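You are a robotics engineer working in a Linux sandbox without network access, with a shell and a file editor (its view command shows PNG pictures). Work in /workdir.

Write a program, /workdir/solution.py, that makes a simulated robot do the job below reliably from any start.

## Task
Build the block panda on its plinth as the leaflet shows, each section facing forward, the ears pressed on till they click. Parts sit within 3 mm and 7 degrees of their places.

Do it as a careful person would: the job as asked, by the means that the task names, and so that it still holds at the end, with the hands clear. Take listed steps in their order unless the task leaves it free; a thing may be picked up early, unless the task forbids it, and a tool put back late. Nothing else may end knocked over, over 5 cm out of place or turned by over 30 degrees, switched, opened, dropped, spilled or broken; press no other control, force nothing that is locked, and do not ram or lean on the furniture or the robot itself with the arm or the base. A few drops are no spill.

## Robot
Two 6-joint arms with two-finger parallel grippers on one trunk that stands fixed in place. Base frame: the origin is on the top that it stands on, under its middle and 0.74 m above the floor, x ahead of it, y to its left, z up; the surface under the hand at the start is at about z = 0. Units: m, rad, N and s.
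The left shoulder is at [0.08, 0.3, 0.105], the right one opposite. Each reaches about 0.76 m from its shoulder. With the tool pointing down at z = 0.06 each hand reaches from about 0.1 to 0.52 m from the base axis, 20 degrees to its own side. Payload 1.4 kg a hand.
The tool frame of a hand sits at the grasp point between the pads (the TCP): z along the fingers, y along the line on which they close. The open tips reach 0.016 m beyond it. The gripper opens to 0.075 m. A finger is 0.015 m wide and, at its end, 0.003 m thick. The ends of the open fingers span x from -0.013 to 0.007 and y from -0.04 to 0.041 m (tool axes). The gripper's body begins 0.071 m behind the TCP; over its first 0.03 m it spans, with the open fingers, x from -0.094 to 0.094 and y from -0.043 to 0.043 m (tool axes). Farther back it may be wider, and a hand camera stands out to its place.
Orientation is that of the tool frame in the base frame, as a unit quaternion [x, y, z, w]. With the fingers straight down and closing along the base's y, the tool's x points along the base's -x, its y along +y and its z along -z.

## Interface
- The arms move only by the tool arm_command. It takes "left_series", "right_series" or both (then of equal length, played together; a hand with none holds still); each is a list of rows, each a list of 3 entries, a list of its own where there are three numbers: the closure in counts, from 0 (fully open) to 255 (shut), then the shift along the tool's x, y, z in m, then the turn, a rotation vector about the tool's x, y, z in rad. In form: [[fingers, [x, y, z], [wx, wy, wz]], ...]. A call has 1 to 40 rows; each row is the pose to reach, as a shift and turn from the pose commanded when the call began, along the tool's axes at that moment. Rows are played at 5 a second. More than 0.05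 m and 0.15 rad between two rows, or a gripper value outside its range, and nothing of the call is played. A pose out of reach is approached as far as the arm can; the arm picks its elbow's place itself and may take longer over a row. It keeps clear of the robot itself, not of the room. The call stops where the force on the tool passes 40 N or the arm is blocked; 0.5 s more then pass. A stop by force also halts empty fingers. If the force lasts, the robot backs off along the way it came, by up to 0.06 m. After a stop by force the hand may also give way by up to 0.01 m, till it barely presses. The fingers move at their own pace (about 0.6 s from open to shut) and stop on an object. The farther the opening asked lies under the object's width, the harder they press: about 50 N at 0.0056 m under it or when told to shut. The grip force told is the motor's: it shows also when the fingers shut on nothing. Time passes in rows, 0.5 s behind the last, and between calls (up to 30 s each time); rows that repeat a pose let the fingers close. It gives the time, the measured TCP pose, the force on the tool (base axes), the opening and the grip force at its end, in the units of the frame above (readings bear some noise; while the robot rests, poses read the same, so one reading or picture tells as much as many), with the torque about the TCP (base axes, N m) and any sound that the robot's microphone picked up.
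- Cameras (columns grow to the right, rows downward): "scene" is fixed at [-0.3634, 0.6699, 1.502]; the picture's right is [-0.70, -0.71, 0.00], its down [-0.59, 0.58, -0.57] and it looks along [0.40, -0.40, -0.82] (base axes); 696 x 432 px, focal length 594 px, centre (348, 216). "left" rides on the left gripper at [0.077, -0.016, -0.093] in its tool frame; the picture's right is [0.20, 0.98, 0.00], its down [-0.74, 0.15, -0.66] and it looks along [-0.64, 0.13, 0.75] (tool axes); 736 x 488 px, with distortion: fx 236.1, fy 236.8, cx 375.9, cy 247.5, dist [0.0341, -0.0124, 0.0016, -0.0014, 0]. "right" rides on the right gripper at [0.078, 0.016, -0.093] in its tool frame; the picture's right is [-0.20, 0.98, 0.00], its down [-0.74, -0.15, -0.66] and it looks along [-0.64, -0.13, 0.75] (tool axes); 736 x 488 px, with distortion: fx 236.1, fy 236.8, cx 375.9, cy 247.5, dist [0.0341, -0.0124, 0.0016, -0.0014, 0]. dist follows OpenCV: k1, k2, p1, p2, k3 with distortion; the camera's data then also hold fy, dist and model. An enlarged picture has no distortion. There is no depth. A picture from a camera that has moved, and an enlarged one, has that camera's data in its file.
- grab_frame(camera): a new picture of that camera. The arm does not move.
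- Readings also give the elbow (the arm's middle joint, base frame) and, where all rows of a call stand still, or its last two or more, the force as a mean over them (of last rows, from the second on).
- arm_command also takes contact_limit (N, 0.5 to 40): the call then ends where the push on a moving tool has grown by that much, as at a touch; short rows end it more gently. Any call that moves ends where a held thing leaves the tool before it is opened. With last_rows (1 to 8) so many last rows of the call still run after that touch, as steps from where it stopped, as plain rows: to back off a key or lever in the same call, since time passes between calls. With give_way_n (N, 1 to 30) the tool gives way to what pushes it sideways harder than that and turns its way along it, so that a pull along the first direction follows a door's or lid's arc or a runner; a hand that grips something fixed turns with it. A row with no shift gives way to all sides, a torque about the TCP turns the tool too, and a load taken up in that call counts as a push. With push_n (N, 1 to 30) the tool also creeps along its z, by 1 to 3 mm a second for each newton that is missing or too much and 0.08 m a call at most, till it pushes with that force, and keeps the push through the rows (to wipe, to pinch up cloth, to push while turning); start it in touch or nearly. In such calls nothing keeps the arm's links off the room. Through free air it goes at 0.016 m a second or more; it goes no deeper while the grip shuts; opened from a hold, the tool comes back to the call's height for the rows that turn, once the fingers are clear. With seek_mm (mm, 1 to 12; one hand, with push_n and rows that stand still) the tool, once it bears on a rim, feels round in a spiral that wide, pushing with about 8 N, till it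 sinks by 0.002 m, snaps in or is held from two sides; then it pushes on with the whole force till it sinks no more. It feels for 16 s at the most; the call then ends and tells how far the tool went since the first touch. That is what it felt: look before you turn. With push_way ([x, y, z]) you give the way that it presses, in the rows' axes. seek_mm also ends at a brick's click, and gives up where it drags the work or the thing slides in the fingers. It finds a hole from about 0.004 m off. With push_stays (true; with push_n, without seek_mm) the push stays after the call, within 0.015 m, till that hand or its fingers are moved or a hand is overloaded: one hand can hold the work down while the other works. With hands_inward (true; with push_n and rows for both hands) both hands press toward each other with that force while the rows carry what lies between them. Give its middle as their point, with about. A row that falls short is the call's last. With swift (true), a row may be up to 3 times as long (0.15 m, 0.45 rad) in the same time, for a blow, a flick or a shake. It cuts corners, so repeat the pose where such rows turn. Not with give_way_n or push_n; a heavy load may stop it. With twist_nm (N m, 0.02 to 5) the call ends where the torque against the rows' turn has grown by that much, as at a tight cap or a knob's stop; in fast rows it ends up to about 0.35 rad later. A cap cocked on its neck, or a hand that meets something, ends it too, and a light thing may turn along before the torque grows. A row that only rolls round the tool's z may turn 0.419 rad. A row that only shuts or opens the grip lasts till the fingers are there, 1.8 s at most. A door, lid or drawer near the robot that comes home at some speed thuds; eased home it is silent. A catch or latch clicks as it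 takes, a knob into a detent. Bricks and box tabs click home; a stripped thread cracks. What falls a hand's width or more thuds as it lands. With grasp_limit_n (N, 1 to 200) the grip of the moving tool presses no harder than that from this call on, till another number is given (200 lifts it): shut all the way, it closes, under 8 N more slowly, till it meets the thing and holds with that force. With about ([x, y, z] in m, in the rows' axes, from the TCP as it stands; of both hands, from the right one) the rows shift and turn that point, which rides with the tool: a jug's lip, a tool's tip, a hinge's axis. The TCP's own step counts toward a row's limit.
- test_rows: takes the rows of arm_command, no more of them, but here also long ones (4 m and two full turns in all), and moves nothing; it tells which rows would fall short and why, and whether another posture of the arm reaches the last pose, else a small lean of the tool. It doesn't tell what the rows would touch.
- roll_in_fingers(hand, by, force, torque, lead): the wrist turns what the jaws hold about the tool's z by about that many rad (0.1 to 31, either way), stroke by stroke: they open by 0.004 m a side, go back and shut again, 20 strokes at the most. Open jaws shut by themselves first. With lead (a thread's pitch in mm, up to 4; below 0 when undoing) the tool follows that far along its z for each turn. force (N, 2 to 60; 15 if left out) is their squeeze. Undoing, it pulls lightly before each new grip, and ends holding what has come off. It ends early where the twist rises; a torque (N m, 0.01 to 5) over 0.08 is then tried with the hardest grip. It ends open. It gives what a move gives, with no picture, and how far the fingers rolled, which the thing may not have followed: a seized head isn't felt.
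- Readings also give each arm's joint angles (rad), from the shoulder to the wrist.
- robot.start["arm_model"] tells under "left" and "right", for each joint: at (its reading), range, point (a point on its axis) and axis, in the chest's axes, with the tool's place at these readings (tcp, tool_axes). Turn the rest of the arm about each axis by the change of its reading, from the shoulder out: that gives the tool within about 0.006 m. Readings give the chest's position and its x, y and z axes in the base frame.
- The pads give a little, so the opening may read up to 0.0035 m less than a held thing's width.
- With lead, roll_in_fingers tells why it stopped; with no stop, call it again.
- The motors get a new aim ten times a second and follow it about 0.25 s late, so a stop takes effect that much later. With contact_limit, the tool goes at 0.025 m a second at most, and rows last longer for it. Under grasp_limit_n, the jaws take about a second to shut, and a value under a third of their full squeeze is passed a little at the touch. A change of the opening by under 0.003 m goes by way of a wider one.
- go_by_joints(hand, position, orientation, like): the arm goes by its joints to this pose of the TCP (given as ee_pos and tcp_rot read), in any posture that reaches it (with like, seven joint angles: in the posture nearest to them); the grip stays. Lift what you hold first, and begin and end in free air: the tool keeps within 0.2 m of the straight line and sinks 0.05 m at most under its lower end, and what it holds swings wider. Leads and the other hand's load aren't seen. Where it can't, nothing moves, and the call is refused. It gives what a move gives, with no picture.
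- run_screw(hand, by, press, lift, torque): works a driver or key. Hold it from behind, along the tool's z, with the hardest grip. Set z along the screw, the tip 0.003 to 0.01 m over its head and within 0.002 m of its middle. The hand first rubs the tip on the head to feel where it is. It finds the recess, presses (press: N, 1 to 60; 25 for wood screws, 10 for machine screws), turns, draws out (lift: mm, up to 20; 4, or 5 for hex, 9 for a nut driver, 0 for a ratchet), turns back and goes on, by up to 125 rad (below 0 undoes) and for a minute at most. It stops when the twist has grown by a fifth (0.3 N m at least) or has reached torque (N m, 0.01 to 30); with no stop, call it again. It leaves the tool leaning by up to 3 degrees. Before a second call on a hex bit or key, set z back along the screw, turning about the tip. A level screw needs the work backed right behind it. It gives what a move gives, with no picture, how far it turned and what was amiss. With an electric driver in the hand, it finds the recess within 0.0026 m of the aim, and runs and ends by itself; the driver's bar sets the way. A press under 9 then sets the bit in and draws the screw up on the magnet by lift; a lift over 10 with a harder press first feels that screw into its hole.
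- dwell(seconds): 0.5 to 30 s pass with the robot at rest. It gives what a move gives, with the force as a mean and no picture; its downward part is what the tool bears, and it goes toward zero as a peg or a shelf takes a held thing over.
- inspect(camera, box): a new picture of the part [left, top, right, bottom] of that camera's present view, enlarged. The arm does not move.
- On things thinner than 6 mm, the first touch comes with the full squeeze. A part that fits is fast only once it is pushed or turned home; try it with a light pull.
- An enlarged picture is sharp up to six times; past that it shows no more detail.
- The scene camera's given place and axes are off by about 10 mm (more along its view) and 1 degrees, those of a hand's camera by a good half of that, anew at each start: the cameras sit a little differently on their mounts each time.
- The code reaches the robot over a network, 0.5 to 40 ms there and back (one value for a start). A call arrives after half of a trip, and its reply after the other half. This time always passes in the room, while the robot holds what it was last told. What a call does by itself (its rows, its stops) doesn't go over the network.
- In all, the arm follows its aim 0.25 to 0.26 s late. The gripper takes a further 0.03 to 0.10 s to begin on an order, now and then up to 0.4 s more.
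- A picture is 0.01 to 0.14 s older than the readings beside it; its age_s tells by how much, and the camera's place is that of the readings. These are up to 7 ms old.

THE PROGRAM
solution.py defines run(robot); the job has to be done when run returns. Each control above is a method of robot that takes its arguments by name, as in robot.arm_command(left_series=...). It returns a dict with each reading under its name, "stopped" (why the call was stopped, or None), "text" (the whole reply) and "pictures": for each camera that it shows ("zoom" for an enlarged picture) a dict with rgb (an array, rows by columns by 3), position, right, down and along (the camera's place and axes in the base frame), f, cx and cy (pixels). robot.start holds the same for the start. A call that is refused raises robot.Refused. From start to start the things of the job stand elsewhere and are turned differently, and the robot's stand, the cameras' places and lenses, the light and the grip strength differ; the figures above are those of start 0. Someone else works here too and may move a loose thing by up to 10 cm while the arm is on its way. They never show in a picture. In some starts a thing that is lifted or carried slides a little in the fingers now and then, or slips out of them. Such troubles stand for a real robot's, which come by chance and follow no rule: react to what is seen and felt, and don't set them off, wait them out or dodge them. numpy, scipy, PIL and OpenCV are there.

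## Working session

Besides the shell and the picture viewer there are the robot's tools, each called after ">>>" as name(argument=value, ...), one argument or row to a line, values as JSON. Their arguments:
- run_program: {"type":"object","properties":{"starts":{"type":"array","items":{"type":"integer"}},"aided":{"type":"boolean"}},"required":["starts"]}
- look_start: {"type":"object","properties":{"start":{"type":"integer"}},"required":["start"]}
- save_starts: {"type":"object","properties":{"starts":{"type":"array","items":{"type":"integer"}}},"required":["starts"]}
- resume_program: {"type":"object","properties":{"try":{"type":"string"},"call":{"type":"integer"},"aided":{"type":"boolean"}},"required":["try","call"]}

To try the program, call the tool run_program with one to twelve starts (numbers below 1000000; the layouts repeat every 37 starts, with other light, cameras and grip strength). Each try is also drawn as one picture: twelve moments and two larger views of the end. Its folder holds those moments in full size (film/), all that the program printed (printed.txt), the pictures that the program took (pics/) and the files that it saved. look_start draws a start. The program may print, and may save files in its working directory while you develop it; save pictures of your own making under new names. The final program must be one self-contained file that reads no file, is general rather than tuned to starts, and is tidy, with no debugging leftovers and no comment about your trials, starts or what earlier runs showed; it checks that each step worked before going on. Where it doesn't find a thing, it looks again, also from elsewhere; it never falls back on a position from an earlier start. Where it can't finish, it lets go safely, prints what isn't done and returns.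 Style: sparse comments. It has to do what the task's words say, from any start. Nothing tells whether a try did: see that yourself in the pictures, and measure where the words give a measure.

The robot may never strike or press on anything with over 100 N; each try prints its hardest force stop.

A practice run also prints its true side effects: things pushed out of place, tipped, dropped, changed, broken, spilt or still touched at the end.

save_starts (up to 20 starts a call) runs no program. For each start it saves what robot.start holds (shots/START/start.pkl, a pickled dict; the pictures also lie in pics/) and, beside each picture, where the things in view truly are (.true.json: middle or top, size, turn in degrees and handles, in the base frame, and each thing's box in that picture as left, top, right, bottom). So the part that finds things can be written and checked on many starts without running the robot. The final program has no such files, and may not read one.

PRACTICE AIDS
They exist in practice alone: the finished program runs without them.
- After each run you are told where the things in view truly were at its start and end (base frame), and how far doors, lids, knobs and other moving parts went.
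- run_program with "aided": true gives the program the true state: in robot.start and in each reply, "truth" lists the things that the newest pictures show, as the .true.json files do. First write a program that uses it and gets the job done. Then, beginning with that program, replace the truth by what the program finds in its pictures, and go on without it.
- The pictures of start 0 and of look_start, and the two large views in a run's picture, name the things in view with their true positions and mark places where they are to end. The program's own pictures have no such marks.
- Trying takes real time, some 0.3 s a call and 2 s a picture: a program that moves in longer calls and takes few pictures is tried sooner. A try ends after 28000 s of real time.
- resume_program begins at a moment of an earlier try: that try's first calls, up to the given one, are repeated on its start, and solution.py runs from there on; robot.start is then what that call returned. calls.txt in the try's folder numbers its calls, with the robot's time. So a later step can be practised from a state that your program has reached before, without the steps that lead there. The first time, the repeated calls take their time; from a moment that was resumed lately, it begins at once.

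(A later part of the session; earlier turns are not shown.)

```bash
cd /workdir; cat src/c_arm.py src/d_vision.py
```

```text
# ---------------------------------------------------------------- the arms

HANDS = ('left', 'right')
SIDE = {'left': 1, 'right': -1}
DOWN = np.diag([-1., 1, -1, 1])
JOINT_LOW = np.array([-2.583, -1.536, .035, -1.536, .035, -2.059])
JOINT_HIGH = np.array([3.019, 2.059, 3.054, 1.536, 3.107, 2.059])
UPPER_ARM, FOREARM, WRIST, TOOL, CRANK = .264, (.245, .06), .0735, .1668, .044


def links(hand, q):
    """The frames of the six links, then that of the tool."""
    s = SIDE[hand]
    steps = [shift(.06, .3 * s) @ turn(2, -s * q[0]), shift(.02, 0, .105) @ turn(1, q[1]),
             shift(z=UPPER_ARM) @ turn(1, q[2] - np.pi / 2), shift(FOREARM[0], 0, FOREARM[1]) @ turn(1, q[3] - np.pi / 2),
             shift(z=-WRIST) @ turn(0, s * (q[4] - np.pi / 2)), turn(2, s * q[5]), shift(-CRANK, 0, -TOOL) @ DOWN]
    return list(itertools.accumulate(steps, np.matmul))


def joints_for(hand, M):
    """Joint angles for one tool pose or an array of them; NaN where it is too far."""
    s = SIDE[hand]
    x, z = M[..., :3, 0], M[..., :3, 2]
    w = M[..., :3, 3] - CRANK * x - TOOL * z - [.06, .3 * s, 0]
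    pan = np.arctan2(w[..., 1], w[..., 0])
    c, n = np.cos(pan), np.sin(pan)
    (zr, zs), (xr, xs) = [(v[..., 0] * c + v[..., 1] * n, v[..., 1] * c - v[..., 0] * n) for v in (z, x)]
    pitch, yaw = np.arctan2(-zr, -z[..., 2]), np.arcsin(np.clip(zs, -1, 1))
    u = np.hypot(w[..., 0], w[..., 1]) + WRIST * np.sin(pitch) - .02
    v = w[..., 2] + WRIST * np.cos(pitch) - .105
    d = np.hypot(u, v)
    cos = (UPPER_ARM ** 2 + d * d - norm(FOREARM) ** 2) / (2 * UPPER_ARM * d)
    lean = np.arctan2(u, v) - np.arccos(np.where(d < UPPER_ARM + norm(FOREARM), np.clip(cos, -1, 1), np.nan))
    dip = np.arctan2(FOREARM[1], FOREARM[0]) - np.arctan2(v - UPPER_ARM * np.cos(lean), u - UPPER_ARM * np.sin(lean))
    ahead, up = xr * np.cos(pitch) - x[..., 2] * np.sin(pitch), xr * np.sin(pitch) + x[..., 2] * np.cos(pitch)
    roll = np.arctan2(-xs * np.cos(yaw) - up * np.sin(yaw), -ahead)
    return np.stack([-s * pan, lean, dip - lean + np.pi / 2, pitch - dip + np.pi / 2, np.pi / 2 + s * yaw, s * roll], -1)


# A finger in cross sections: z, x from, x to, thickness.
FINGER = np.array([[16, -5.5, 5, 1.7], [14, -8, 6, 2.2], [-12, -32, 6, 6.5], [-32, -51, 6, 15],
                   [-45, -68, 6, 20.5], [-56, -94, 6, 25], [-72, -94, 6, 25]]) * MM
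WIDEST = 75 * MM


def finger_shape(side):
    shape = Shape()
    rings = np.array([[[b, 0, z], [b, side * t, z], [a, side * t, z], [a, 0, z]][::side] for z, a, b, t in FINGER])
    shape.add(rings[0], BLACK, 0, rings[0, 0])
    for level, (hi, lo) in enumerate(zip(rings, rings[1:])):
        for i in range(4):
            shape.add([lo[i - 1], lo[i], hi[i], hi[i - 1]], BLACK, 2 + i, hi[0])
    shape.boxes.append([rings.min((0, 1)), rings.max((0, 1))])
    return shape.finish()


FINGERS = {side: finger_shape(side) for side in (1, -1)}


def fingers(gap):
    return [(FINGERS[side], shift(y=side * gap / 2)) for side in FINGERS]
# ---------------------------------------------------------------- pictures

AROUND = np.array([unit(d) for d in itertools.product((-1, 0, 1), repeat=3) if any(d)])


class View:
    """A pinhole picture; pose takes camera axes to the base frame."""

    def __init__(self, rgb, K, pose, valid=None):
        self.rgb, self.K, self.pose = rgb, K, pose
        self.size = rgb.shape[1::-1]
        self.valid = np.ones(rgb.shape[:2], np.float32) if valid is None else valid

    def project(self, P):
        X = apply(inv(self.pose), P) @ self.K.T
        return X[..., :2] / np.maximum(X[..., 2:], 1e-3)

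    def pixels(self):
        return np.moveaxis(np.indices(self.valid.shape)[::-1], 0, -1)

    def rays(self, uv):
        uv = np.asarray(uv, float)
        return np.concatenate([uv, np.ones_like(uv[..., :1])], -1) @ (self.pose[:3, :3] @ np.linalg.inv(self.K)).T

    def on_level(self, uv, z):
        d, eye = self.rays(uv), self.pose[:3, 3]
        return eye + d * ((z - eye[2]) / np.minimum(d[..., 2:], -1e-3))

    def warped(self, R, K, size):
        H = K @ R.T @ self.pose[:3, :3] @ np.linalg.inv(self.K)
        rgb = self.rgb
        if K[0, 0] < .7 * self.K[0, 0]:
            rgb = cv2.GaussianBlur(rgb, (0, 0), .45 * self.K[0, 0] / K[0, 0])
        rgb = cv2.warpPerspective(rgb, H, size, flags=cv2.INTER_LINEAR, borderMode=cv2.BORDER_REPLICATE)
        return View(rgb, K, frame(self.pose[:3, 3], R), cv2.warpPerspective(self.valid, H, size))

    def facing(self, point, radius, pixel):
        """The picture as a camera aimed at the point would see it, with a pixel of that size there."""
        z = point - self.pose[:3, 3]
        f = norm(z) / pixel
        z = unit(z)
        x = unit(np.cross(self.pose[:3, 1], z))
        n = int(radius / pixel)
        return self.warped(np.c_[x, np.cross(z, x), z], np.array([[f, 0, n], [0, f, n], [0, 0, 1]]), (2 * n + 1,) * 2)

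    def cover(self, S):
        """The pixels on which these solids show."""
        mask = np.zeros(self.valid.shape, np.uint8)
        for s in S:
            P = skin(-s[12:15], s[12:15], max(.03, s[12:15].max() / 6)) @ s[:9].reshape(3, 3).T + s[9:12]
            P = (P[:, None] + s[15] * AROUND).reshape(-1, 3)
            P = P[(P - self.pose[:3, 3]) @ self.pose[:3, 2] > .015]
            if len(P):
                cv2.fillConvexPoly(mask, cv2.convexHull(np.clip(self.project(P), -9e3, 9e3).astype(np.int32)), 1)
        return mask > 0

    def scaled(self, k):
        K = np.array([[k, 0, (k - 1) / 2], [0, k, (k - 1) / 2], [0, 0, 1]]) @ self.K
        return self.warped(self.pose[:3, :3], K, tuple(int(n * k) for n in self.size))


class Drawing:
    """Bodies, given as (shape, pose), as the view would show them; face 0 is the background."""

    def __init__(self, view, bodies, fine, over=1):
        K = np.array([[over, 0, (over - 1) / 2], [0, over, (over - 1) / 2], [0, 0, 1]]) @ view.K
        size = np.array(view.size) * over
        self.face = np.zeros(size[::-1], np.int32)
        eye, to_camera = view.pose[:3, 3], inv(view.pose)
        planes, body, group, colour, kind = [[[0, 0, 1e-3]]], [[-1]], [[0]], [[OTHER]], [[0]]
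        faces = groups = 1
        for b in far_to_near(bodies, eye):
            shape, pose = bodies[b]
            m, e, M = shape.detail[fine], apply(inv(pose), eye), to_camera @ pose
            reach = ((m['quads'][:, 0] - e) * m['normal']).sum(1)
            front = np.flatnonzero(reach < -1e-5)
            X = apply(M, m['quads'][front]) @ K.T
            uv = np.clip(X[..., :2] / np.maximum(X[..., 2:], 1e-3), -2e4, 2e4)
            keep = (X[..., 2].min(1) > 4 * MM) & (uv.max(1) > 0).all(1) & (uv.min(1) < size).all(1)
            front, uv = front[keep], uv[keep]
            away = m['anchor'][front] - e
            order = np.lexsort((norm(m['quads'][front].mean(1)[:, :2] - e[:2]), np.round(abs(away[:, 2]), 6),
                                np.round(norm(away[:, :2]), 6)))[::-1]
            front = front[order]
            for n, quad in enumerate(np.round(uv[order] * 16).astype(np.int32), faces):
                cv2.fillConvexPoly(self.face, quad, n, cv2.LINE_8, 4)
            planes.append(m['normal'][front] @ M[:3, :3].T @ np.linalg.inv(view.K) / reach[front, None])
            body.append(np.full(len(front), b))
            group.append(m['group'][front] + groups)
            colour.append(m['colour'])
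            kind.append(m['kind'])
            faces, groups = faces + len(front), groups + len(m['colour'])
        self.planes, self.body, self.group, self.colour, self.kind = map(
            np.concatenate, (planes, body, group, colour, kind))


def far_to_near(bodies, eye):
    """An order of drawing, from the plane that parts each two bodies best."""
    n = len(bodies)
    hides = np.zeros((n, n), bool)
    if n > 1:
        points = np.array([apply(M, corners(s.lo, s.hi)) for s, M in bodies])
        aim = points.mean(1) - eye
        wide = np.array([s.radius + PEG_HEIGHT for s, _ in bodies]) / norm(aim)
        aim /= norm(aim)[:, None]
        near = np.arccos(np.clip(aim @ aim.T, -1, 1)) < wide[:, None] + wide
        for a, b in zip(*np.nonzero(np.triu(near, 1))):
            axes = np.c_[bodies[a][1][:3, :3], bodies[b][1][:3, :3]]
            axes = np.c_[axes, -axes]
            end, start = (points[a] @ axes).max(0), (points[b] @ axes).min(0)
            k = np.argmax(start - end)
            if eye @ axes[:, k] > (start[k] + end[k]) / 2:
                hides[b, a] = True
            else:
                hides[a, b] = True
    order, left = [], list(range(n))
    while left:
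        order.append(min(left, key=lambda i: hides[i, left].sum()))
        left.remove(order[-1])
    return order


OPPONENT = np.array([[.33, .34, .33], [1., -1., 0.], [.35, .35, -.7]], np.float32)


def smooth(image, sigma):
    return cv2.GaussianBlur(image, (0, 0), sigma)


def grown(mask, radius):
    disc = cv2.getStructuringElement(cv2.MORPH_ELLIPSE, (2 * int(round(radius)) + 1,) * 2)
    return cv2.dilate(mask.astype(np.uint8), disc) > 0


def local_colours(image, group, weight, count, tile):
    """For each tile and group of faces, the mean colour which that group has around the tile."""
    h, w = group.shape
    ny, nx = h // tile + 1, w // tile + 1
    index = ((np.arange(h) // tile)[:, None] * nx + np.arange(w) // tile) * count + group
    sums = np.stack([np.bincount(index.ravel(), (weight * c).ravel(), ny * nx * count)
                     for c in (*cv2.split(image), 1)], -1).astype(np.float32).reshape(ny, nx, count * 4)
    total = 0
    for sigma, share in ((.8, 1), (2.5, 3e-3), (30, 1e-5)):
        A, B = [np.exp(-.5 * ((np.arange(n)[:, None] - np.arange(n)) / sigma) ** 2).astype(np.float32) for n in (ny, nx)]
        total = total + share * (B @ (A @ sums.reshape(ny, -1)).reshape(sums.shape))
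    total = total.reshape(-1, 4)
    return total[:, :3] / (total[:, 3:] + 1e-12), index - group


class Template:
    """The drawn edges of each moving set of bodies, coloured from the picture itself."""

    def __init__(self, view, bodies, sets, blur, fine, by_class=False):
        over = 2
        d = Drawing(view, bodies, fine, over)
        face = d.face[::over, ::over]
        group = d.group[face]
        disc = cv2.getStructuringElement(cv2.MORPH_ELLIPSE, (2 * int(1.3 * blur + .5) + 1,) * 2)
        small = group.astype(np.uint16)
        edge = cv2.dilate(small, disc) != cv2.erode(small, disc)
        if by_class:
            image = classify(view.rgb) @ CLASS_FEATURES
            table = CLASS_FEATURES[d.colour]
            drawn = table[d.group][d.face]
        else:
            image = view.rgb.astype(np.float32) @ OPPONENT.T
            used, index = np.unique(d.group, return_inverse=True)
            weight = view.valid * np.where(edge, .03, 1).astype(np.float32)
            table, base = local_colours(image, index[face], weight, len(used), max(12, int(5 * blur)))
            drawn = table[np.repeat(np.repeat(base, over, 0), over, 1) + index[d.face]]
        drawn = smooth(cv2.resize(drawn, view.size, interpolation=cv2.INTER_AREA), np.hypot(blur, .7))
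        self.image = smooth(image, blur)
        self.noise = smooth(((self.image - drawn) ** 2).sum(2), 2 * blur + 2)
        self.drawn, self.body = drawn, d.body[face]

        # An edge moves with the nearest surface beside it.
        v, u = np.nonzero(edge & (smooth(view.valid, blur + 1) > .97))
        step = max(1, int(blur))
        keep = (u + 3 * v) % (step * step) == 0
        u, v = u[keep], v[keep]
        r = len(disc) // 2
        around = np.array([(0, 0)] + [(round(r * np.cos(a)), round(r * np.sin(a))) for a in np.arange(8) * np.pi / 4])
        uu, vv = np.clip(u + around[:, :1], 0, view.size[0] - 1), np.clip(v + around[:, 1:], 0, view.size[1] - 1)
        faces = face[vv, uu]
        plane = d.planes[faces]
        nearness = plane[..., 0] * uu + plane[..., 1] * vv + plane[..., 2]
        best = nearness.argmax(0), np.arange(len(u))
        owner = d.body[faces[best]]
        points = view.pose[:3, 3] + view.rays(np.c_[u, v]) / nearness[best][:, None]
        slope = np.stack([cv2.Sobel(drawn, cv2.CV_32F, 1 - k, k, scale=1 / 8)[v, u] for k in (0, 1)], -1)
        self.view, self.parts = view, []
        for members in sets:
            k = np.isin(owner, members)
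            self.parts.append((points[k], drawn[v[k], u[k]], slope[k], self.noise[v[k], u[k]]))
        self.share = step * step / (4 * np.pi * (blur ** 2 + 2))
        self.floor = (.15 if by_class else 3.) ** 2

    def equations(self, n, motion, pivot):
        """Normal equations for a further nudge of set n, which has made that motion since it was drawn."""
        points, drawn, slope, noise = self.parts[n]
        if len(points) < 10:
            return np.zeros((6, 6)), np.zeros(6)
        view, points = self.view, apply(motion, points)
        uv = view.project(points).astype(np.float32)
        error = sample(self.image, uv) - drawn
        weight = self.share / (self.floor + .7 * noise + .3 * (error ** 2).sum(1))
        depth = (points - view.pose[:3, 3]) @ view.pose[:3, 2]
        P = view.K @ view.pose[:3, :3].T
        J = (P[:2] - uv[:, :, None] * P[2]) / depth[:, None, None]
        J = slope @ np.concatenate([J, np.cross((points - pivot)[:, None], J)], 2)
        J, weight = J.reshape(-1, 6), np.repeat(weight, 3)
        return (J.T * weight) @ J, -(J.T * weight) @ error.ravel()


def sample(image, uv):
    n = len(uv)
    grid = np.resize(uv, (n // 512 + 1, 512, 2))
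    return cv2.remap(image, grid, None, cv2.INTER_LINEAR, borderMode=cv2.BORDER_REPLICATE).reshape(-1, 3)[:n]


# Colour class, weight, then the means, spreads and correlations of (brightness, red over green, green over blue).
COLOUR_MODEL = np.array([
    [WHITE, .27, 4.43, .025, .141, .33, .040, .031, .12, -.35, .02],
    [WHITE, .72, 5.25, .033, .082, .24, .020, .029, -.31, -.54, .38],
    [BLACK, .41, 3.03, -.260, .255, .36, .107, .088, .10, -.06, -.71],
    [BLACK, .14, 3.46, .106, .259, .40, .065, .085, -.15, -.30, .66],
    [BLACK, .45, 4.00, -.014, .072, .34, .033, .027, .38, -.11, -.12],
    [RED, .12, 3.60, 1.07, .325, .33, .268, .071, .02, -.29, -.16],
    [RED, .18, 4.50, .923, .118, .29, .235, .035, -.70, -.53, .60],
    [YELLOW, .10, 4.37, .303, 1.54, .38, .045, .514, -.62, -.40, .60],
    [GREY, .15, 4.55, .048, .070, .35, .043, .036, -.30, -.40, .63],
    [BROWN, .15, 3.81, .130, .418, .42, .135, .093, .08, -.40, .49],
    [BROWN, .85, 4.50, .296, .351, .22, .037, .062, .09, .12, .78],
    [MAT, .03, 3.91, -.249, .299, .24, .032, .029, .18, -.05, -.28],
    [MAT, 1.95, 4.50, -.291, .305, .25, .023, .020, -.20, .11, -.47],
    [WOOD, 1.95, 5.02, .129, .258, .23, .017, .026, -.20, -.29, .22],
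    [WOOD, .05, 5.42, .051, .221, .14, .039, .038, -.50, -.04, .23],
    [OTHER, .3, 4.8, 0, .2, 1.2, .8, .8, 0, 0, 0]])
CLASS_FEATURES = np.array([[1, 0, 0], [0, 1, 0], [0, 0, 1], [.3, -.5, .5], [.6, .4, 0], [0, 0, -1],
                           [0, 0, 0], [0, 0, 0], [0, 0, 0]], np.float32)
# Which classes a face of each colour may show as, what with glare and reflections.
LOOKS_LIKE = np.array([[1, .08, 0, 0, .8, 0, 0, 0, .1], [.2, 1, 0, 0, .8, .05, 0, 0, .1], [.05, .05, 1, 0, .05, .1, 0, 0, .5],
                       [.05, 0, 0, 1, .05, .2, 0, .1, .5], [1, .6, .1, 0, 1, .05, 0, 0, .1], [.05, .1, 0, 0, .1, 1, 0, .05, .1]],
                      np.float32)


def colour_features(rgb):
    r, g, b = cv2.split(np.log(rgb.astype(np.float32) + 8))
    return np.stack([(r + g + b) / 3, r - g, g - b], -1)


def quadratic_terms(x):
    return np.concatenate([x, x * x, x * np.roll(x, 1, -1), np.ones_like(x[..., :1])], -1)


def colour_weights():
    rows = []
    for _, weight, *mean, s0, s1, s2, r01, r02, r12 in COLOUR_MODEL:
        A = np.linalg.inv(np.outer([s0, s1, s2], [s0, s1, s2]) * [[1, r01, r02], [r01, 1, r12], [r02, r12, 1]])
        rows.append([*A @ mean, *-np.diag(A) / 2, -A[0, 2], -A[0, 1], -A[1, 2],
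                     np.log(weight * np.linalg.det(A) ** .5) - mean @ A @ mean / 2])
    return np.float32(rows).T, np.eye(9, dtype=np.float32)[COLOUR_MODEL[:, 0].astype(int)]


COLOUR_WEIGHTS, COLOUR_CLASS = colour_weights()


def classify(rgb):
    """For each pixel, how likely each colour class is."""
    x = quadratic_terms(colour_features(rgb).reshape(-1, 3))
    p = np.exp(np.maximum(x @ COLOUR_WEIGHTS, -40)) @ COLOUR_CLASS
    return (p / p.sum(1, keepdims=True)).reshape(*rgb.shape[:2], 9)


def colour_cast(rgb):
    """The gains that give the mat and the table top their usual hues."""
    x = colour_features(smooth(rgb, 1)).reshape(-1, 3)
    shifts = [np.zeros((1, 3))]
    for usual, within in (((4.5, -.291, .305), (.5, .09, .15)), ((5.05, .129, .258), (.4, .06, .1))):
        shifts.append((x - usual)[(abs(x - usual) < within).all(1)])
    _, red, blue = np.median(np.concatenate(shifts), 0)
    return np.exp([-red, 0, blue])


def spread(shift_mm, turn_deg):
    """The information matrix of a pose known to within these amounts."""
    return np.diag(1 / np.r_[np.broadcast_to(shift_mm, 3) * MM, np.broadcast_to(turn_deg, 3) * DEG] ** 2)


class Rigid:
    """Bodies that move as one, with a belief about their common pose."""

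    def __init__(self, pose, bodies, belief):
        self.pose = self.expected = pose
        self.bodies, self.belief = bodies, belief
        self.seen = np.zeros((6, 6))

    def placed(self):
        return [(shape, self.pose @ M) for shape, M in self.bodies]


def apart(A, B):
    d = offset(A, B)
    return norm(d[:3]) + .03 * norm(d[3:])


def align(view, rigids, fixed, stages):
    """Moves the rigids till their drawing fits the picture. A stage is (scale, blur, fine, by class, most rounds)."""
    ends = np.cumsum([len(r.bodies) for r in rigids])
    sets = [range(e - len(r.bodies), e) for r, e in zip(rigids, ends)]
    for scale, blur, fine, by_class, rounds in stages:
        scaled = view if scale == 1 else view.scaled(scale)
        for _ in range(rounds):
            drawn = [r.pose for r in rigids]
            template = Template(scaled, [b for r in rigids for b in r.placed()] + fixed, sets, blur, fine, by_class)
            for n, r in enumerate(rigids):
                for _ in range(6):
                    r.seen, pull = template.equations(n, r.pose @ inv(drawn[n]), r.pose[:3, 3])
                    step = np.linalg.solve(r.seen + r.belief, pull - r.belief @ offset(r.expected, r.pose))
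                    r.pose = nudge(r.pose, step)
                    if norm(step[:3]) + .05 * norm(step[3:]) < .03 * MM:
                        break
            if all(apart(r.pose, pose) < .15 * MM * blur / scale for r, pose in zip(rigids, drawn)):
                break


COARSE = [(.25, 2, False, True, 1), (.25, 1.5, False, False, 1)]
ROUGH = [(.25, 2, False, False, 1), (.25, 1.5, False, False, 2)]
MIDDLE = [(.5, 1.5, True, False, 2), (.5, 1, True, False, 3)]
FINE = [(1, 1.5, True, False, 2), (1, 1, True, False, 3)]


def gains(view, others=()):
    """For each pixel and paint, the evidence that it shows that paint rather than bare ground or one of the others."""
    p = classify(smooth(view.rgb, .6))
    paint = p @ LOOKS_LIKE.T
    ground = p[..., MAT] + p[..., WOOD]
    if others:
        d = Drawing(view, others, False)
        colour = d.colour[d.group[d.face]]
        for c in np.unique(colour[colour <= BROWN]):
            ground = np.where(grown(colour == c, 1), np.maximum(ground, paint[..., c] * .3), ground)
    return np.log((paint + .08) / (ground[..., None] + .08)) * view.valid[..., None]


def slide(view, gain, bodies, reach):
    """The best score of the drawn bodies within so many pixels of their place, and the shift that has it."""
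    d = Drawing(view, bodies, False)
    colour = d.colour[d.group[d.face]]
    x, y, w, h = cv2.boundingRect((colour <= BROWN).astype(np.uint8))
    if not w:
        return -np.inf, np.zeros(2)
    score = 0
    for c in np.unique(colour[colour <= BROWN]):
        field = cv2.copyMakeBorder(gain[..., c], *[reach] * 4, cv2.BORDER_CONSTANT)[y:y + h + 2 * reach, x:x + w + 2 * reach]
        score = score + cv2.matchTemplate(field, np.float32(colour[y:y + h, x:x + w] == c), cv2.TM_CCORR)
    u = np.arange(-reach, reach + 1)
    _, best, _, at = cv2.minMaxLoc(np.float32(score - .02 * np.hypot(u, u[:, None])))
    return best, np.array(at) - reach


Match = collections.namedtuple('Match', 'seen colour edges gain misfit')


def match(view, bodies, others=()):
    """How much of the bodies shows, how well their colours and edges agree with the picture, and two sums for comparing."""
    t = Template(view, [*bodies, *others], [], 1., True)
    alone, shown = Drawing(view, bodies, False), (t.body >= 0) & (t.body < len(bodies))
    inside = shown * view.valid
    paint = np.minimum(alone.colour[alone.group[alone.face]], BROWN)
    gain = np.take_along_axis(gains(view, others), paint[..., None], 2)[..., 0]

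    def energy(image):
        return sum((cv2.Sobel(image, cv2.CV_32F, 1 - k, k, scale=1 / 8) ** 2).sum(2) for k in (0, 1))
    whole, left = (np.log1p(energy(image) / 2) * (smooth(view.valid, 2) > .97) for image in (t.image, t.image - t.drawn))
    near = grown(shown, 4)
    return Match(inside.sum() / ((alone.face > 0).sum() + 1), ((gain > 0) * inside).sum() / (inside.sum() + 1),
                 1 - left[near].sum() / (whole[near].sum() + 1), (gain * inside).sum(), left.sum())


def level_starts(*reaches):
    return [np.r_[np.cos(a), np.sin(a), 0, 0, 0, 0] * reach for reach in reaches for a in np.arange(6) * np.pi / 3]


def refit(view, rigid, others, starts, good=.22):
    """Aligns the rigid from where it is and, unless a rougher start agrees, from further starts; tells how well it fits."""
    fits = []
    for d, stages in [(np.zeros(6), MIDDLE), *[(d, ROUGH + MIDDLE) for d in [np.zeros(6), *starts]]]:
        trial = Rigid(rigid.pose, rigid.bodies, rigid.belief)
        trial.pose = nudge(rigid.pose, d)
        align(view, [trial], others, stages)
        if not any(apart(trial.pose, pose) < .7 * MM for *_, pose, _ in fits):
            m, way = match(view.scaled(.5), trial.placed(), others), offset(rigid.pose, trial.pose)
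            fits.append((m.misfit + 30 * np.sqrt(way @ rigid.belief @ way), m, trial.pose, trial.seen))
        if stages is not MIDDLE and len(fits) == 1 and fits[0][1].edges > good:
            break
    _, m, rigid.pose, rigid.seen = min(fits, key=lambda f: f[0])
    return m
```

```bash
cd /workdir; cat src/e_room.py src/f_plan.py
```

```text
# ---------------------------------------------------------------- keeping clear

def balls(points, radius):
    points = np.reshape(points, (-1, 3))
    return np.c_[points, np.full(len(points), radius)]


def moved(M, B):
    P = apply(M, B[:, :3])
    return np.concatenate([P, np.broadcast_to(B[:, 3:], P.shape[:-1] + (1,))], -1)


def finger_balls():
    out = []
    for z in np.array([16, 11, 5, -1, -7, -13, -21, -30, -39, -48, -56, -70]) * MM:
        a, b, t = [np.interp(-z, -FINGER[:, 0], column) for column in FINGER.T[1:]]
        step = 7 * MM + (16 * MM - z) / 10
        out += [balls([[x, t, z] for x in spaced(a, b, step)], (16 * MM - z) / 40),
                balls([[x, 0, z] for x in spaced(a, b, 2.5 * step)], 0)]
    return np.concatenate(out)


FINGER_BALLS = finger_balls()
BODY_BALLS = np.r_[balls([[x, y, -.082] for x in spaced(-.084, -.004, .02) for y in spaced(-.04, .04, .02)], .018),
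                   balls(spaced([-.044, 0, -.115], [-.044, 0, -.175], .02), .038), balls([-.08, 0, -.115], .028)]
CAMERA_BALLS = np.r_[balls([.085, -.017, -.102], .02), balls(spaced([-.01, 0, -.117], [.07, -.015, -.107], .012), .01)]
LINK_BALLS = {1: balls(spaced([0, 0, 0], [0, 0, UPPER_ARM], .04), .045),
              2: np.r_[balls(spaced([.04, 0, .05], [FOREARM[0], 0, FOREARM[1]], .035), .045), balls([0, 0, 0], .055)],
              3: balls([[0, 0, -.035], [0, 0, -WRIST], [.06, 0, -WRIST]], .045)}


def hand_balls(hand, gap):
    finger = FINGER_BALLS + [0, gap / 2, 0, 0]
    return np.r_[finger, finger * [1, -1, 1, 1], BODY_BALLS, CAMERA_BALLS * [1, SIDE[hand], 1, 1]]


@functools.lru_cache(None)
def part_balls(shape):
    return balls(np.r_[skin(shape.lo, shape.hi, .012), shape.pegs + [0, 0, PEG_HEIGHT]], 1 * MM)


def solid(pose, lo, hi, rounding=0.):
    """A rounded box as one row: axes, middle, half size, rounding."""
    lo, hi = np.array(lo, float), np.array(hi, float)
    return np.r_[pose[:3, :3].ravel(), apply(pose, (lo + hi) / 2), (hi - lo) / 2, rounding]


def solids(shape, pose):
    return [solid(pose, lo, hi, RIB * (k < len(shape.boxes)) / 2) for k, (lo, hi) in enumerate(shape.hull)]


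def box_distance(P, S):
    """From each of the points to each of the solids."""
    R = S[:, :9].reshape(-1, 3, 3)
    d = abs(P @ R - S[:, None, 9:12] @ R) - S[:, None, 12:15]
    return np.sqrt((np.maximum(d, 0) ** 2).sum(2)) + np.minimum(d.max(2), 0) - S[:, 15:]


def clearance(B, S, enough=.03):
    """How far a set of balls, or each of an array of such sets, is from the solids."""
    flat = B.reshape(-1, 4)
    out = np.full(len(flat), enough)
    lo, hi = flat[:, :3].min(0), flat[:, :3].max(0)
    reach = flat[:, 3].max() + enough
    half = (abs(S[:, :9]).reshape(-1, 3, 3) @ S[:, 12:15, None])[..., 0] + S[:, 15:] + reach
    near = ((S[:, 9:12] + half > lo) & (S[:, 9:12] - half < hi)).all(1)
    if len(flat) < 1000:
        if near.any():
            out = np.minimum(out, box_distance(flat[:, :3], S[near]).min(0) - flat[:, 3])
    else:
        x, y, z, r = np.ascontiguousarray(flat.T)
        for s, h in zip(S[near], half[near] - reach + enough):
            k = np.flatnonzero((z - r < s[11] + h[2]) & (abs(x - s[9]) - r < h[0]) & (abs(y - s[10]) - r < h[1]))
            out[k] = np.minimum(out[k], box_distance(flat[k, :3], s[None])[0] - r[k])
    return out.reshape(B.shape[:-1]).min(-1)


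HERE = np.eye(4)
STAND = [solid(HERE, (-2, -2, -1), (2, 2, 0)),
         solid(HERE, (-.012, -.012, -.1), (.012, .012, .06), .038), solid(HERE, (-.1, 0, .1), (0, 0, .7), .025),
         *[solid(shift(.06, y), *box) for y in (.3, -.3) for box in
           [((-.037, -.101, 0), (.037, .101, .012)), ((0, 0, 0), (0, 0, .1), .05)]]]
MAT_SIZE = np.array([.308, .778, .009])
RIM_WIDTH, RIM_HEIGHT, MAT_TO_WALL = 6 * MM, 13 * MM, .41
LEAFLET_WIDTH, LEAFLET_LENGTH, LEAFLET_LEAN = .42, .3, 25 * DEG
GRID_STEP = 5 * MM
GRID = np.stack(np.meshgrid(spaced(-.1, .75, GRID_STEP), spaced(-.8, .85, GRID_STEP), 0, indexing='ij'), -1)[:, :, 0]


def mat_solids(pose):
    w, d = MAT_SIZE[:2] / 2
    rims = [solid(pose @ turn(2, k * np.pi / 2), (a, -b - RIM_WIDTH, 0), (a + RIM_WIDTH, b + RIM_WIDTH, RIM_HEIGHT))
            for k, (a, b) in enumerate([(w, d), (d, w)] * 2)]
    return rims + [solid(pose, (-w, -d, 0), (w, d, MAT_SIZE[2])), solid(pose, (MAT_TO_WALL, -2, 0), (1, 2, 2))]


def leaflet_solids(pose, extra=0.):
    """The leaflet's frame lies at the middle of its foot, with x to its back."""
    w = LEAFLET_WIDTH / 2 + extra
    return [solid(pose @ turn(1, LEAFLET_LEAN), (0, -w, 0), (.01, w, LEAFLET_LENGTH), 3 * MM),
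            solid(pose, (0, -w, 0), (.19, w, .006)), solid(pose, (.08, -w, 0), (.19, w, .17))]


class Thing:
    def __init__(self, kind, pose):
        self.kind, self.shape, self.pose = kind, SHAPES[kind], pose
        self.step, self.lead, self.looks = None, 0, 0

    def middle(self):
        return apply(self.pose, self.shape.middle)

    def body(self):
        return self.shape, self.pose

    def upright(self):
        return self.pose[2, 2] > .9

    def overlaps(self, other):
        inner = skin(self.shape.lo + 5 * MM, self.shape.hi - 5 * MM, .008)
        inner = inner[box_distance(inner, np.array(solids(self.shape, HERE))).min(0) < -4 * MM]
        return clearance(balls(apply(self.pose, inner), 0), np.array(solids(*other.body()))) < -2 * MM


class Room:
    """What is known to stand on the table."""

    def __init__(self):
        self.things, self.held = [], []
        self.plinth = self.mat = self.leaflet = None
        self.floor = np.zeros(GRID.shape[:2])

    def obstacles(self, without=(), extra=()):
        out = STAND + list(extra)
        if self.mat is not None:
            out += mat_solids(self.mat)
        out += leaflet_solids(shift(.46), .6) if self.leaflet is None else leaflet_solids(self.leaflet)
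        return np.array(out + [s for t in self.things if t not in without for s in solids(t.shape, t.pose)])

    def level(self, point):
        """The height of the surface there."""
        if self.plinth in self.things and (abs(apply(inv(self.plinth.pose), point))[:2] < PLINTH_SIZE[:2] / 2).all():
            return MAT_SIZE[2] + PLINTH_SIZE[2]
        on_mat = self.mat is not None and (abs(apply(inv(self.mat), point))[:2] < MAT_SIZE[:2] / 2).all()
        return MAT_SIZE[2] * on_mat

    def built(self):
        return {t.step: t for t in self.things if t.step is not None}

    def loose(self, kind=None):
        return [t for t in self.things if t.step is None and kind in (None, t.kind)]

    def place(self, n):
        return self.plinth.pose @ STEPS[n].place

    def move_stack(self, pose):
        self.plinth.pose = pose
        for n, thing in self.built().items():
            thing.pose = self.place(n)

    def seen_free(self, point):
        """Whether the ground has been seen around there."""
        i, j = np.round((point[:2] - GRID[0, 0, :2]) / GRID_STEP).astype(int)
        return (self.floor[i - 8:i + 9, j - 8:j + 9] > 0).mean() > .8


PARKED = np.array([-.7, -.9, 2.1, .9, np.pi / 2, 0])


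class Chain:
    """An arm's geometry. Its joint angles are the true ones: the readings plus the zero offsets."""

    def __init__(self, hand):
        self.hand, self.offsets = hand, np.zeros(6)
        self.q = PARKED
        self.gap, self.other = WIDEST, None

    def tool(self, q=None):
        return links(self.hand, self.q if q is None else q)[-1]

    def slack(self, q):
        """How far the joints are from their limits, and the elbow from being straight."""
        r = q - self.offsets
        return np.nan_to_num(np.minimum(np.minimum(r - JOINT_LOW, JOINT_HIGH - r).min(-1), (q[..., 2] - .4) / 2), nan=-9)

    def lean(self, q):
        return np.maximum(np.nan_to_num(q[..., 3]) - self.offsets[3] - JOINT_HIGH[3] + .01, 0)

    def solve(self, M, pivot=None):
        """Joints for the pose, leaning outward about the pivot as far as the wrist's limit asks; and that lean."""
        pivot, total = M[:3, 3] if pivot is None else pivot, 0
        for _ in range(12):
            q = joints_for(self.hand, M)
            over = self.lean(q)
            if over < 2e-3:
                break
            pan = -SIDE[self.hand] * q[0]
            M = frame(pivot) @ frame(R=rot(np.array([np.sin(pan), -np.cos(pan), 0]) * over * .7)) @ frame(-pivot) @ M
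            total += over * .7
        return (q if self.slack(q) > 0 else None), total

    def body(self, q, gap, load=None):
        L = links(self.hand, q)
        hand = hand_balls(self.hand, gap)
        return moved(L[-1], hand if load is None else np.r_[hand, load]), [moved(L[k], b) for k, b in LINK_BALLS.items()]

    def outline(self, q=None):
        """The whole arm as a few solids."""
        L = links(self.hand, self.q if q is None else q)
        return [solid(L[1], (0, 0, 0), (0, 0, UPPER_ARM), .05), solid(L[2], (0, 0, .02), (FOREARM[0], 0, FOREARM[1]), .045),
                solid(L[3], (0, 0, -WRIST), (.06, 0, 0), .045), solid(L[6], (-.08, -.04, -.18), (.085, .04, 0), .025)]

    def clear(self, q, gap, S, load=None):
        hand, (upper, *rest) = self.body(q, gap, load)
        own = solid(links(self.hand, q)[1], (0, 0, 0), (0, 0, UPPER_ARM), .04)
        return min(clearance(hand, np.r_[S, [own]]), clearance(np.concatenate([upper[4:], *rest]), S))
# ---------------------------------------------------------------- planning

PAD = np.array([-1, 0, 9]) * MM
HOVER = 24 * MM
HEADROOM = .12
HOLD = np.dtype([('pose', float, (4, 4)), ('width', float), ('cost', float)])
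Plan = collections.namedtuple('Plan', 'thing arm hold care goal final cost')
# The play between an open finger and the part, the margin to other things, how far a part may lean
# as it is put on, and whether the pads may meet it askew.
Care = collections.namedtuple('Care', 'play margin lean askew')
CARES = [Care(4.5 * MM, 2.5 * MM, 1 * DEG, False), Care(3 * MM, 1.2 * MM, 4 * DEG, False),
         Care(3 * MM, 1.5 * MM, 4 * DEG, True), Care(2.2 * MM, 0, 8 * DEG, False), Care(2.2 * MM, -1 * MM, 8 * DEG, True)]


def holds_of(poses, widths):
    holds = np.zeros(len(poses), HOLD)
    holds['pose'], holds['width'] = poses, widths
    return holds


def spans(shape, G, points):
    """Where lines along the closing axis, through these points of the tool, enter and leave the part."""
    way = G[:, None, :3, 1] + 1e-12
    start = apply(G, points)
    enter, leave = np.full(start.shape[:2], 1.), np.full(start.shape[:2], -1.)
    for lo, hi in shape.boxes:
        a, b = (lo - start) / way, (hi - start) / way
        a, b = np.minimum(a, b).max(2), np.maximum(a, b).min(2)
        enter, leave = np.where(a < b, np.minimum(enter, a), enter), np.where(a < b, np.maximum(leave, b), leave)
    return enter, leave


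@functools.lru_cache(None)
def grasps(shape, askew=False):
    """Tool poses in the part's frame at which both pads meet it, and the width between the pads."""
    def stations(k):
        inner = shape.middle[k] + np.arange(-24, 25, 8) * MM
        ends = [e for d in (3.5 * MM, 6 * MM, 12 * MM) for e in (shape.lo[k] + d, shape.hi[k] - d)]
        every = np.unique(np.round(np.r_[inner, ends], 5))
        return every[abs(every - shape.middle[k]) < 25 * MM]

    if askew:
        rng = np.random.default_rng(0)
        G = rng.choice(grasps(shape)['pose'], 120000)
        way, angle = rng.uniform(0, 2 * np.pi, len(G)), rng.uniform(6, 32, len(G)) * DEG
        skew = np.tile(frame(PAD), (len(G), 1, 1))
        skew[:, :3, :3] = Rotation.from_rotvec(np.c_[np.cos(way), 0 * way, np.sin(way)] * angle[:, None]).as_matrix()
        skew[:, :3, 3] += rng.uniform(-4, 4, (len(G), 3)) * MM
        G = G @ skew @ frame(-PAD)
        enter, leave = spans(shape, G, np.array([[0, 0, 12], [-5, 0, 15], [5, 0, 15], [5, 0, 0], [-20, 0, 0]]) * MM)
        lo, hi = enter.min(1), leave.max(1)
        keep = (enter[:, 0] < lo + 7 * MM) & (leave[:, 0] > hi - 7 * MM) & (hi - lo < 66 * MM)
    else:
        G = np.array([frame(np.roll([0, *spot], k), np.roll(np.diag([sign, sign, 1]), k - 1, 0)) for k in range(3)
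                      for spot in itertools.product(stations((k + 1) % 3), stations((k + 2) % 3)) for sign in (1, -1)])
        enter, leave = spans(shape, G, corners((-3 * MM,) * 3, (3 * MM,) * 3) * [1, 0, 1])
        lo, hi = enter.min(1), leave.max(1)
        keep = (np.ptp(enter, axis=1) < 1e-6) & (np.ptp(leave, axis=1) < 1e-6) & (lo < hi) & (hi - lo < 60 * MM)
    G, lo, hi = G[keep], lo[keep], hi[keep]
    G[:, :3, 3] += G[:, :3, 1] * ((lo + hi) / 2)[:, None]
    if askew:
        holds = holds_of(G, np.ceil((hi - lo) / (2 * MM)) * 2 * MM)
        holds['cost'] = angle[keep] / (6 * DEG)
        return holds
    spins = np.array([turn(1, a) for a in np.arange(0, 360, 6) * DEG]) @ frame(-PAD)
    return holds_of((G[:, None] @ spins).reshape(-1, 4, 4), np.repeat(np.round(hi - lo, 5), len(spins)))


def varied(holds, count):
    """The cheapest holds, with those of a direction that is already among them put further back."""
    holds = holds[np.argsort(holds['cost'])]
    used, rank = collections.Counter(), []
    for cost, key in zip(holds['cost'], map(tuple, np.round(holds['pose'][:, :3, 1:3] * 3).reshape(-1, 6))):
        rank.append(cost + .7 * used[key])
        used[key] += 1
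    return holds[np.argsort(rank)[:count]]


def tilt_of(M):
    """How far the tool is tilted from straight down, counted positive with the camera on the low side."""
    return np.arctan2(-M[..., 2, 0], -M[..., 2, 2])


def rise_above(shape, pose, tool):
    """The lift that takes the finger tips well over the part."""
    return apply(pose, shape.corners)[:, 2].max() - tool[2, 3] + 30 * MM


def rated(holds, shape, pose):
    """Holds near the part's middle, deep enough and with the camera looking past it, are the best."""
    holds = holds.copy()
    M = pose @ holds['pose']
    pad = apply(M, PAD[None])[:, 0]
    aside = pad - apply(pose, shape.middle)
    depth = apply(pose, corners(shape.lo, shape.hi))[:, 2].max() - pad[:, 2]
    holds['cost'] += norm(aside[:, :2]) / (12 * MM) + 3 * np.exp(-depth / (5 * MM)) + (tilt_of(M) / DEG - 18) ** 2 / 600
    return holds


class Planner:
    def __init__(self, room, arms):
        self.room, self.arms = room, arms
        self.rng = np.random.default_rng(0)

    def sift(self, arm, thing, pose, holds, care, final=False, without=()):
        """Those holds with which the arm can have the part at that pose, with the cost of it added."""
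        M = pose @ holds['pose']
        k = (abs(M[:, 2, 1]) < .6) & (M[:, 2, 2] < -.3)
        holds, M = holds[k], M[k]
        low, high = (joints_for(arm.hand, shift(z=z) @ M) for z in (6 * MM, HOVER))
        lean = arm.lean(low) * .7
        low[:, 3] = high[:, 3] = np.minimum(low[:, 3], 1)
        slack = np.minimum(arm.slack(low), arm.slack(high))
        k = (slack > 3 * DEG) & (lean <= care.lean * final)
        holds, M = holds[k], M[k]
        holds['cost'] += lean[k] / DEG + 6 * np.exp(-slack[k] / (6 * DEG))
        S = self.room.obstacles((thing, *without))
        free = np.zeros(len(M))
        for width in np.unique(holds['width']):
            B = hand_balls(arm.hand, width + 2 * care.play)
            same = np.flatnonzero(holds['width'] == width)
            for sample in (B[::-9], B):
                if len(same):
                    free[same] = clearance(moved(M[same], sample), S, 8 * MM)
                    same = same[free[same] > care.margin]
        holds['cost'] += 6 * np.exp(-free / (2.5 * MM))
        holds, M = holds[free > care.margin], M[free > care.margin]
        if final and len(M):
            eyes, middle = apply(M, CAMERA_BALLS[:1, :3] * [1, SIDE[arm.hand], 1]), apply(pose, thing.shape.middle)
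            lines = middle + (eyes - middle) * np.linspace(.1, .8, 12)[:, None]
            holds['cost'] += 5 * (clearance(np.pad(lines, ((0, 0), (0, 0), (0, 1))), S) < 0)
        return holds

    def passes(self, arm, thing, pose, hold, care, without=()):
        """Whether the open hand can go straight down to that hold, and up from it."""
        S, own = self.room.obstacles((thing, *without)), np.array(solids(thing.shape, pose))
        tool, gap = pose @ hold['pose'], hold['width'] + 2 * care.play
        for z in spaced(0, rise_above(thing.shape, pose, tool), 12 * MM):
            q, lean = arm.solve(shift(z=z) @ tool)
            if q is None or lean > care.lean + z * 4 or arm.clear(q, gap, S) < care.margin - .3 * MM:
                return False
            if clearance(arm.body(q, gap)[0], own) < care.play / 2 - 1 * MM:
                return False
        return True

    def usable(self, thing, poses, care, final=False, without=()):
        """For each arm that has any, the best holds of the part at one of these poses."""
        found = {}
        for arm in self.arms:
            holds = [h for pose in poses for h in varied(rated(self.sift(
                arm, thing, pose, grasps(thing.shape, care.askew and not final), care, final, without), thing.shape, pose), 80)
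                if self.passes(arm, thing, pose, h, care, without)]
            if holds:
                found[arm] = np.array(holds)
        return found

    def direct(self, thing, goals, care):
        """The best way to one of the goals with a single grasp."""
        plans = []
        for arm in self.arms if not care.askew else ():
            takes = self.sift(arm, thing, thing.pose, grasps(thing.shape), care)
            for goal in goals:
                holds = varied(rated(self.sift(arm, thing, goal, takes, care, True), thing.shape, goal), 100)
                plans += [Plan(thing, arm, h, care, goal, True, h['cost']) for h in holds]
        return next((p for p in sorted(plans, key=lambda p: p.cost)
                     if all(self.passes(p.arm, thing, M, p.hold, care) for M in (thing.pose, p.goal))), None)

    def resting_places(self, thing, avoid):
        """Upright poses in free spots of the table, the roomy and near ones first."""
        shape = thing.shape
        spots = [(x, y, self.room.level((x, y, 0))) for x in spaced(.08, .48, .02) for y in spaced(-.5, .6, .02)]
        turns = np.array([turn(2, a) @ shift(*-shape.middle[:2]) for a in np.arange(0, 360, 30) * DEG])
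        poses = (np.array([frame(p) for p in spots if self.room.seen_free(p)])[:, None] @ turns).reshape(-1, 4, 4)
        B = moved(poses, balls(skin([*shape.lo[:2], 0], [*shape.hi[:2], 0], .016), 0))
        B[..., 2] = 12 * MM
        S = self.room.obstacles([thing], avoid)
        free = clearance(B, S[S[:, 11] + abs(S[:, 6:9] * S[:, 12:15]).sum(1) + S[:, 15] > 11 * MM], .04)
        cost = 2 * np.exp(-(free - .01) / .012) + norm(poses[:, :3, 3] - thing.middle()) / .25 + self.rng.random(len(free))
        order = np.argsort(cost)
        order = order[free[order] > .011]
        return poses[order], cost[order]

    def by_table(self, thing, goals, care, avoid=(), takes=None):
        """A move to a free spot, from which one of the goals (if there are any) can then be reached."""
        takes = takes or self.usable(thing, [thing.pose], care)
        leaves = self.usable(thing, goals, care, True) if takes and goals else {}
        if not takes or goals and not leaves:
            return None
        poses, costs = self.resting_places(thing, avoid)
        for sets in (takes, leaves) if goals else (takes,):
            reach = np.any([arm.slack(joints_for(arm.hand, poses @ G)) > 10 * DEG
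                            for arm, holds in sets.items() for G in varied(holds, 12)['pose']], 0)
            poses, costs = poses[reach], costs[reach]

        def best_at(pose, sets):
            ranked = [(h['cost'], arm, h) for arm, holds in sets.items() for h in self.sift(arm, thing, pose, holds, care)]
            return next((r for r in sorted(ranked, key=lambda r: r[0])[:8] if self.passes(r[1], thing, pose, r[2], care)), None)

        plans = []
        for pose, cost in zip(poses[:500], costs):
            second = best_at(pose, leaves) if goals else (0,)
            first = second and best_at(pose, takes)
            if first:
                plans.append(Plan(thing, *first[1:], care, pose, False, cost + first[0] + second[0]))
            if len(plans) == 12:
                break
        return min(plans, key=lambda p: p.cost, default=None)

    def clearing(self, thing, care, depth=2):
        """A move that takes away a neighbour which is in the way of every grasp."""
        near = sorted((t for t in self.room.things if t.step is None and t is not thing),
                      key=lambda t: norm(t.middle() - thing.middle()))[:4]
        if self.usable(thing, [thing.pose], care) or not self.usable(thing, [thing.pose], care, without=near):
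            return None
        avoid = [solid(frame(thing.middle()), (0, 0, -.1), (0, 0, .1), .14)]
        for group in [*itertools.combinations(near, 1), *itertools.combinations(near, 2), near]:
            if self.usable(thing, [thing.pose], care, without=group):
                for other in group:
                    plan = self.by_table(other, [], care, avoid) or depth > 1 and self.clearing(other, care, depth - 1)
                    if plan:
                        return plan
        return None

    def next_move(self, parts, goals):
        """The next move toward having one of these parts at one of the goals."""
        for care in CARES:
            for way in (self.direct, self.by_table, lambda t, *_: self.clearing(t, care)):
                plans = list(filter(None, (way(t, goals, care) for t in parts)))
                if plans:
                    return min(plans, key=lambda p: p.cost)
        return None

    def route(self, arm, goal, gap, load=None, without=()):
        """Joint angles to pass through, on straight lines, on the way to the goal."""
        S = self.room.obstacles(without, arm.other.outline())
        ends = [arm.q, goal]
        tight = [arm.clear(q, gap, S, load) for q in ends]
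        places = [arm.tool(q)[:3, 3] for q in ends]

        def passable(a, b, margin):
            points = spaced(a, b, 2.5 * DEG)
            for q in points[np.argsort(np.arange(len(points)) * .618 % 1)]:
                p = arm.tool(q)[:3, 3]
                need = min([margin] + [c - 1.5 * MM + norm(p - e) * margin * 6 for c, e in zip(tight, places)])
                height = min([HEADROOM] + [e[2] + (norm((p - e)[:2]) - .02) * margin * 150 for e in places])
                if p[2] < height or arm.clear(q, gap, S, load) < need:
                    return False
            return True

        nodes = list(ends)
        for q, z in itertools.product(ends, (.025, .05, .09, .14, .2)):
            M = arm.tool(q)
            inward = unit([.06, .3 * SIDE[arm.hand], 0] - M[:3, 3] * [1, 1, 0])
            nodes += [arm.solve(frame(inward * z * k + [0, 0, z]) @ M)[0] for k in (0, .6)]
        nodes = [q for q in nodes if q is not None]
        for more, margin in ((0, .016), (30, .014), (0, .008), (60, .003)):
            known = {}
            for _ in range(more):
                q = ends[0] + self.rng.random() * (ends[1] - ends[0]) + self.rng.normal(size=6) * .35
                q[1:3] = self.rng.uniform([-.9, 1.5], [.3, 2.1])
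                if arm.slack(q) > 0 and arm.clear(q, gap, S, load) > .02:
                    nodes.append(q)
            Q = np.array(nodes)
            length = norm((Q[:, None] - Q) * [1, 1.5, 1.5, .7, .5, .3]) + .15
            for _ in range(400):
                for (i, j), ok in known.items():
                    if not ok:
                        length[i, j] = length[j, i] = 0
                before = dijkstra(length, indices=0, return_predecessors=True)[1]
                if before[1] < 0:
                    break
                path = [1]
                while path[0]:
                    path.insert(0, before[path[0]])
                for edge in map(tuple, map(sorted, zip(path, path[1:]))):
                    if edge not in known:
                        known[edge] = passable(*Q[list(edge)], margin)
                    if not known[edge]:
                        break
                else:
                    return Q[path[1:]]
        return None
```

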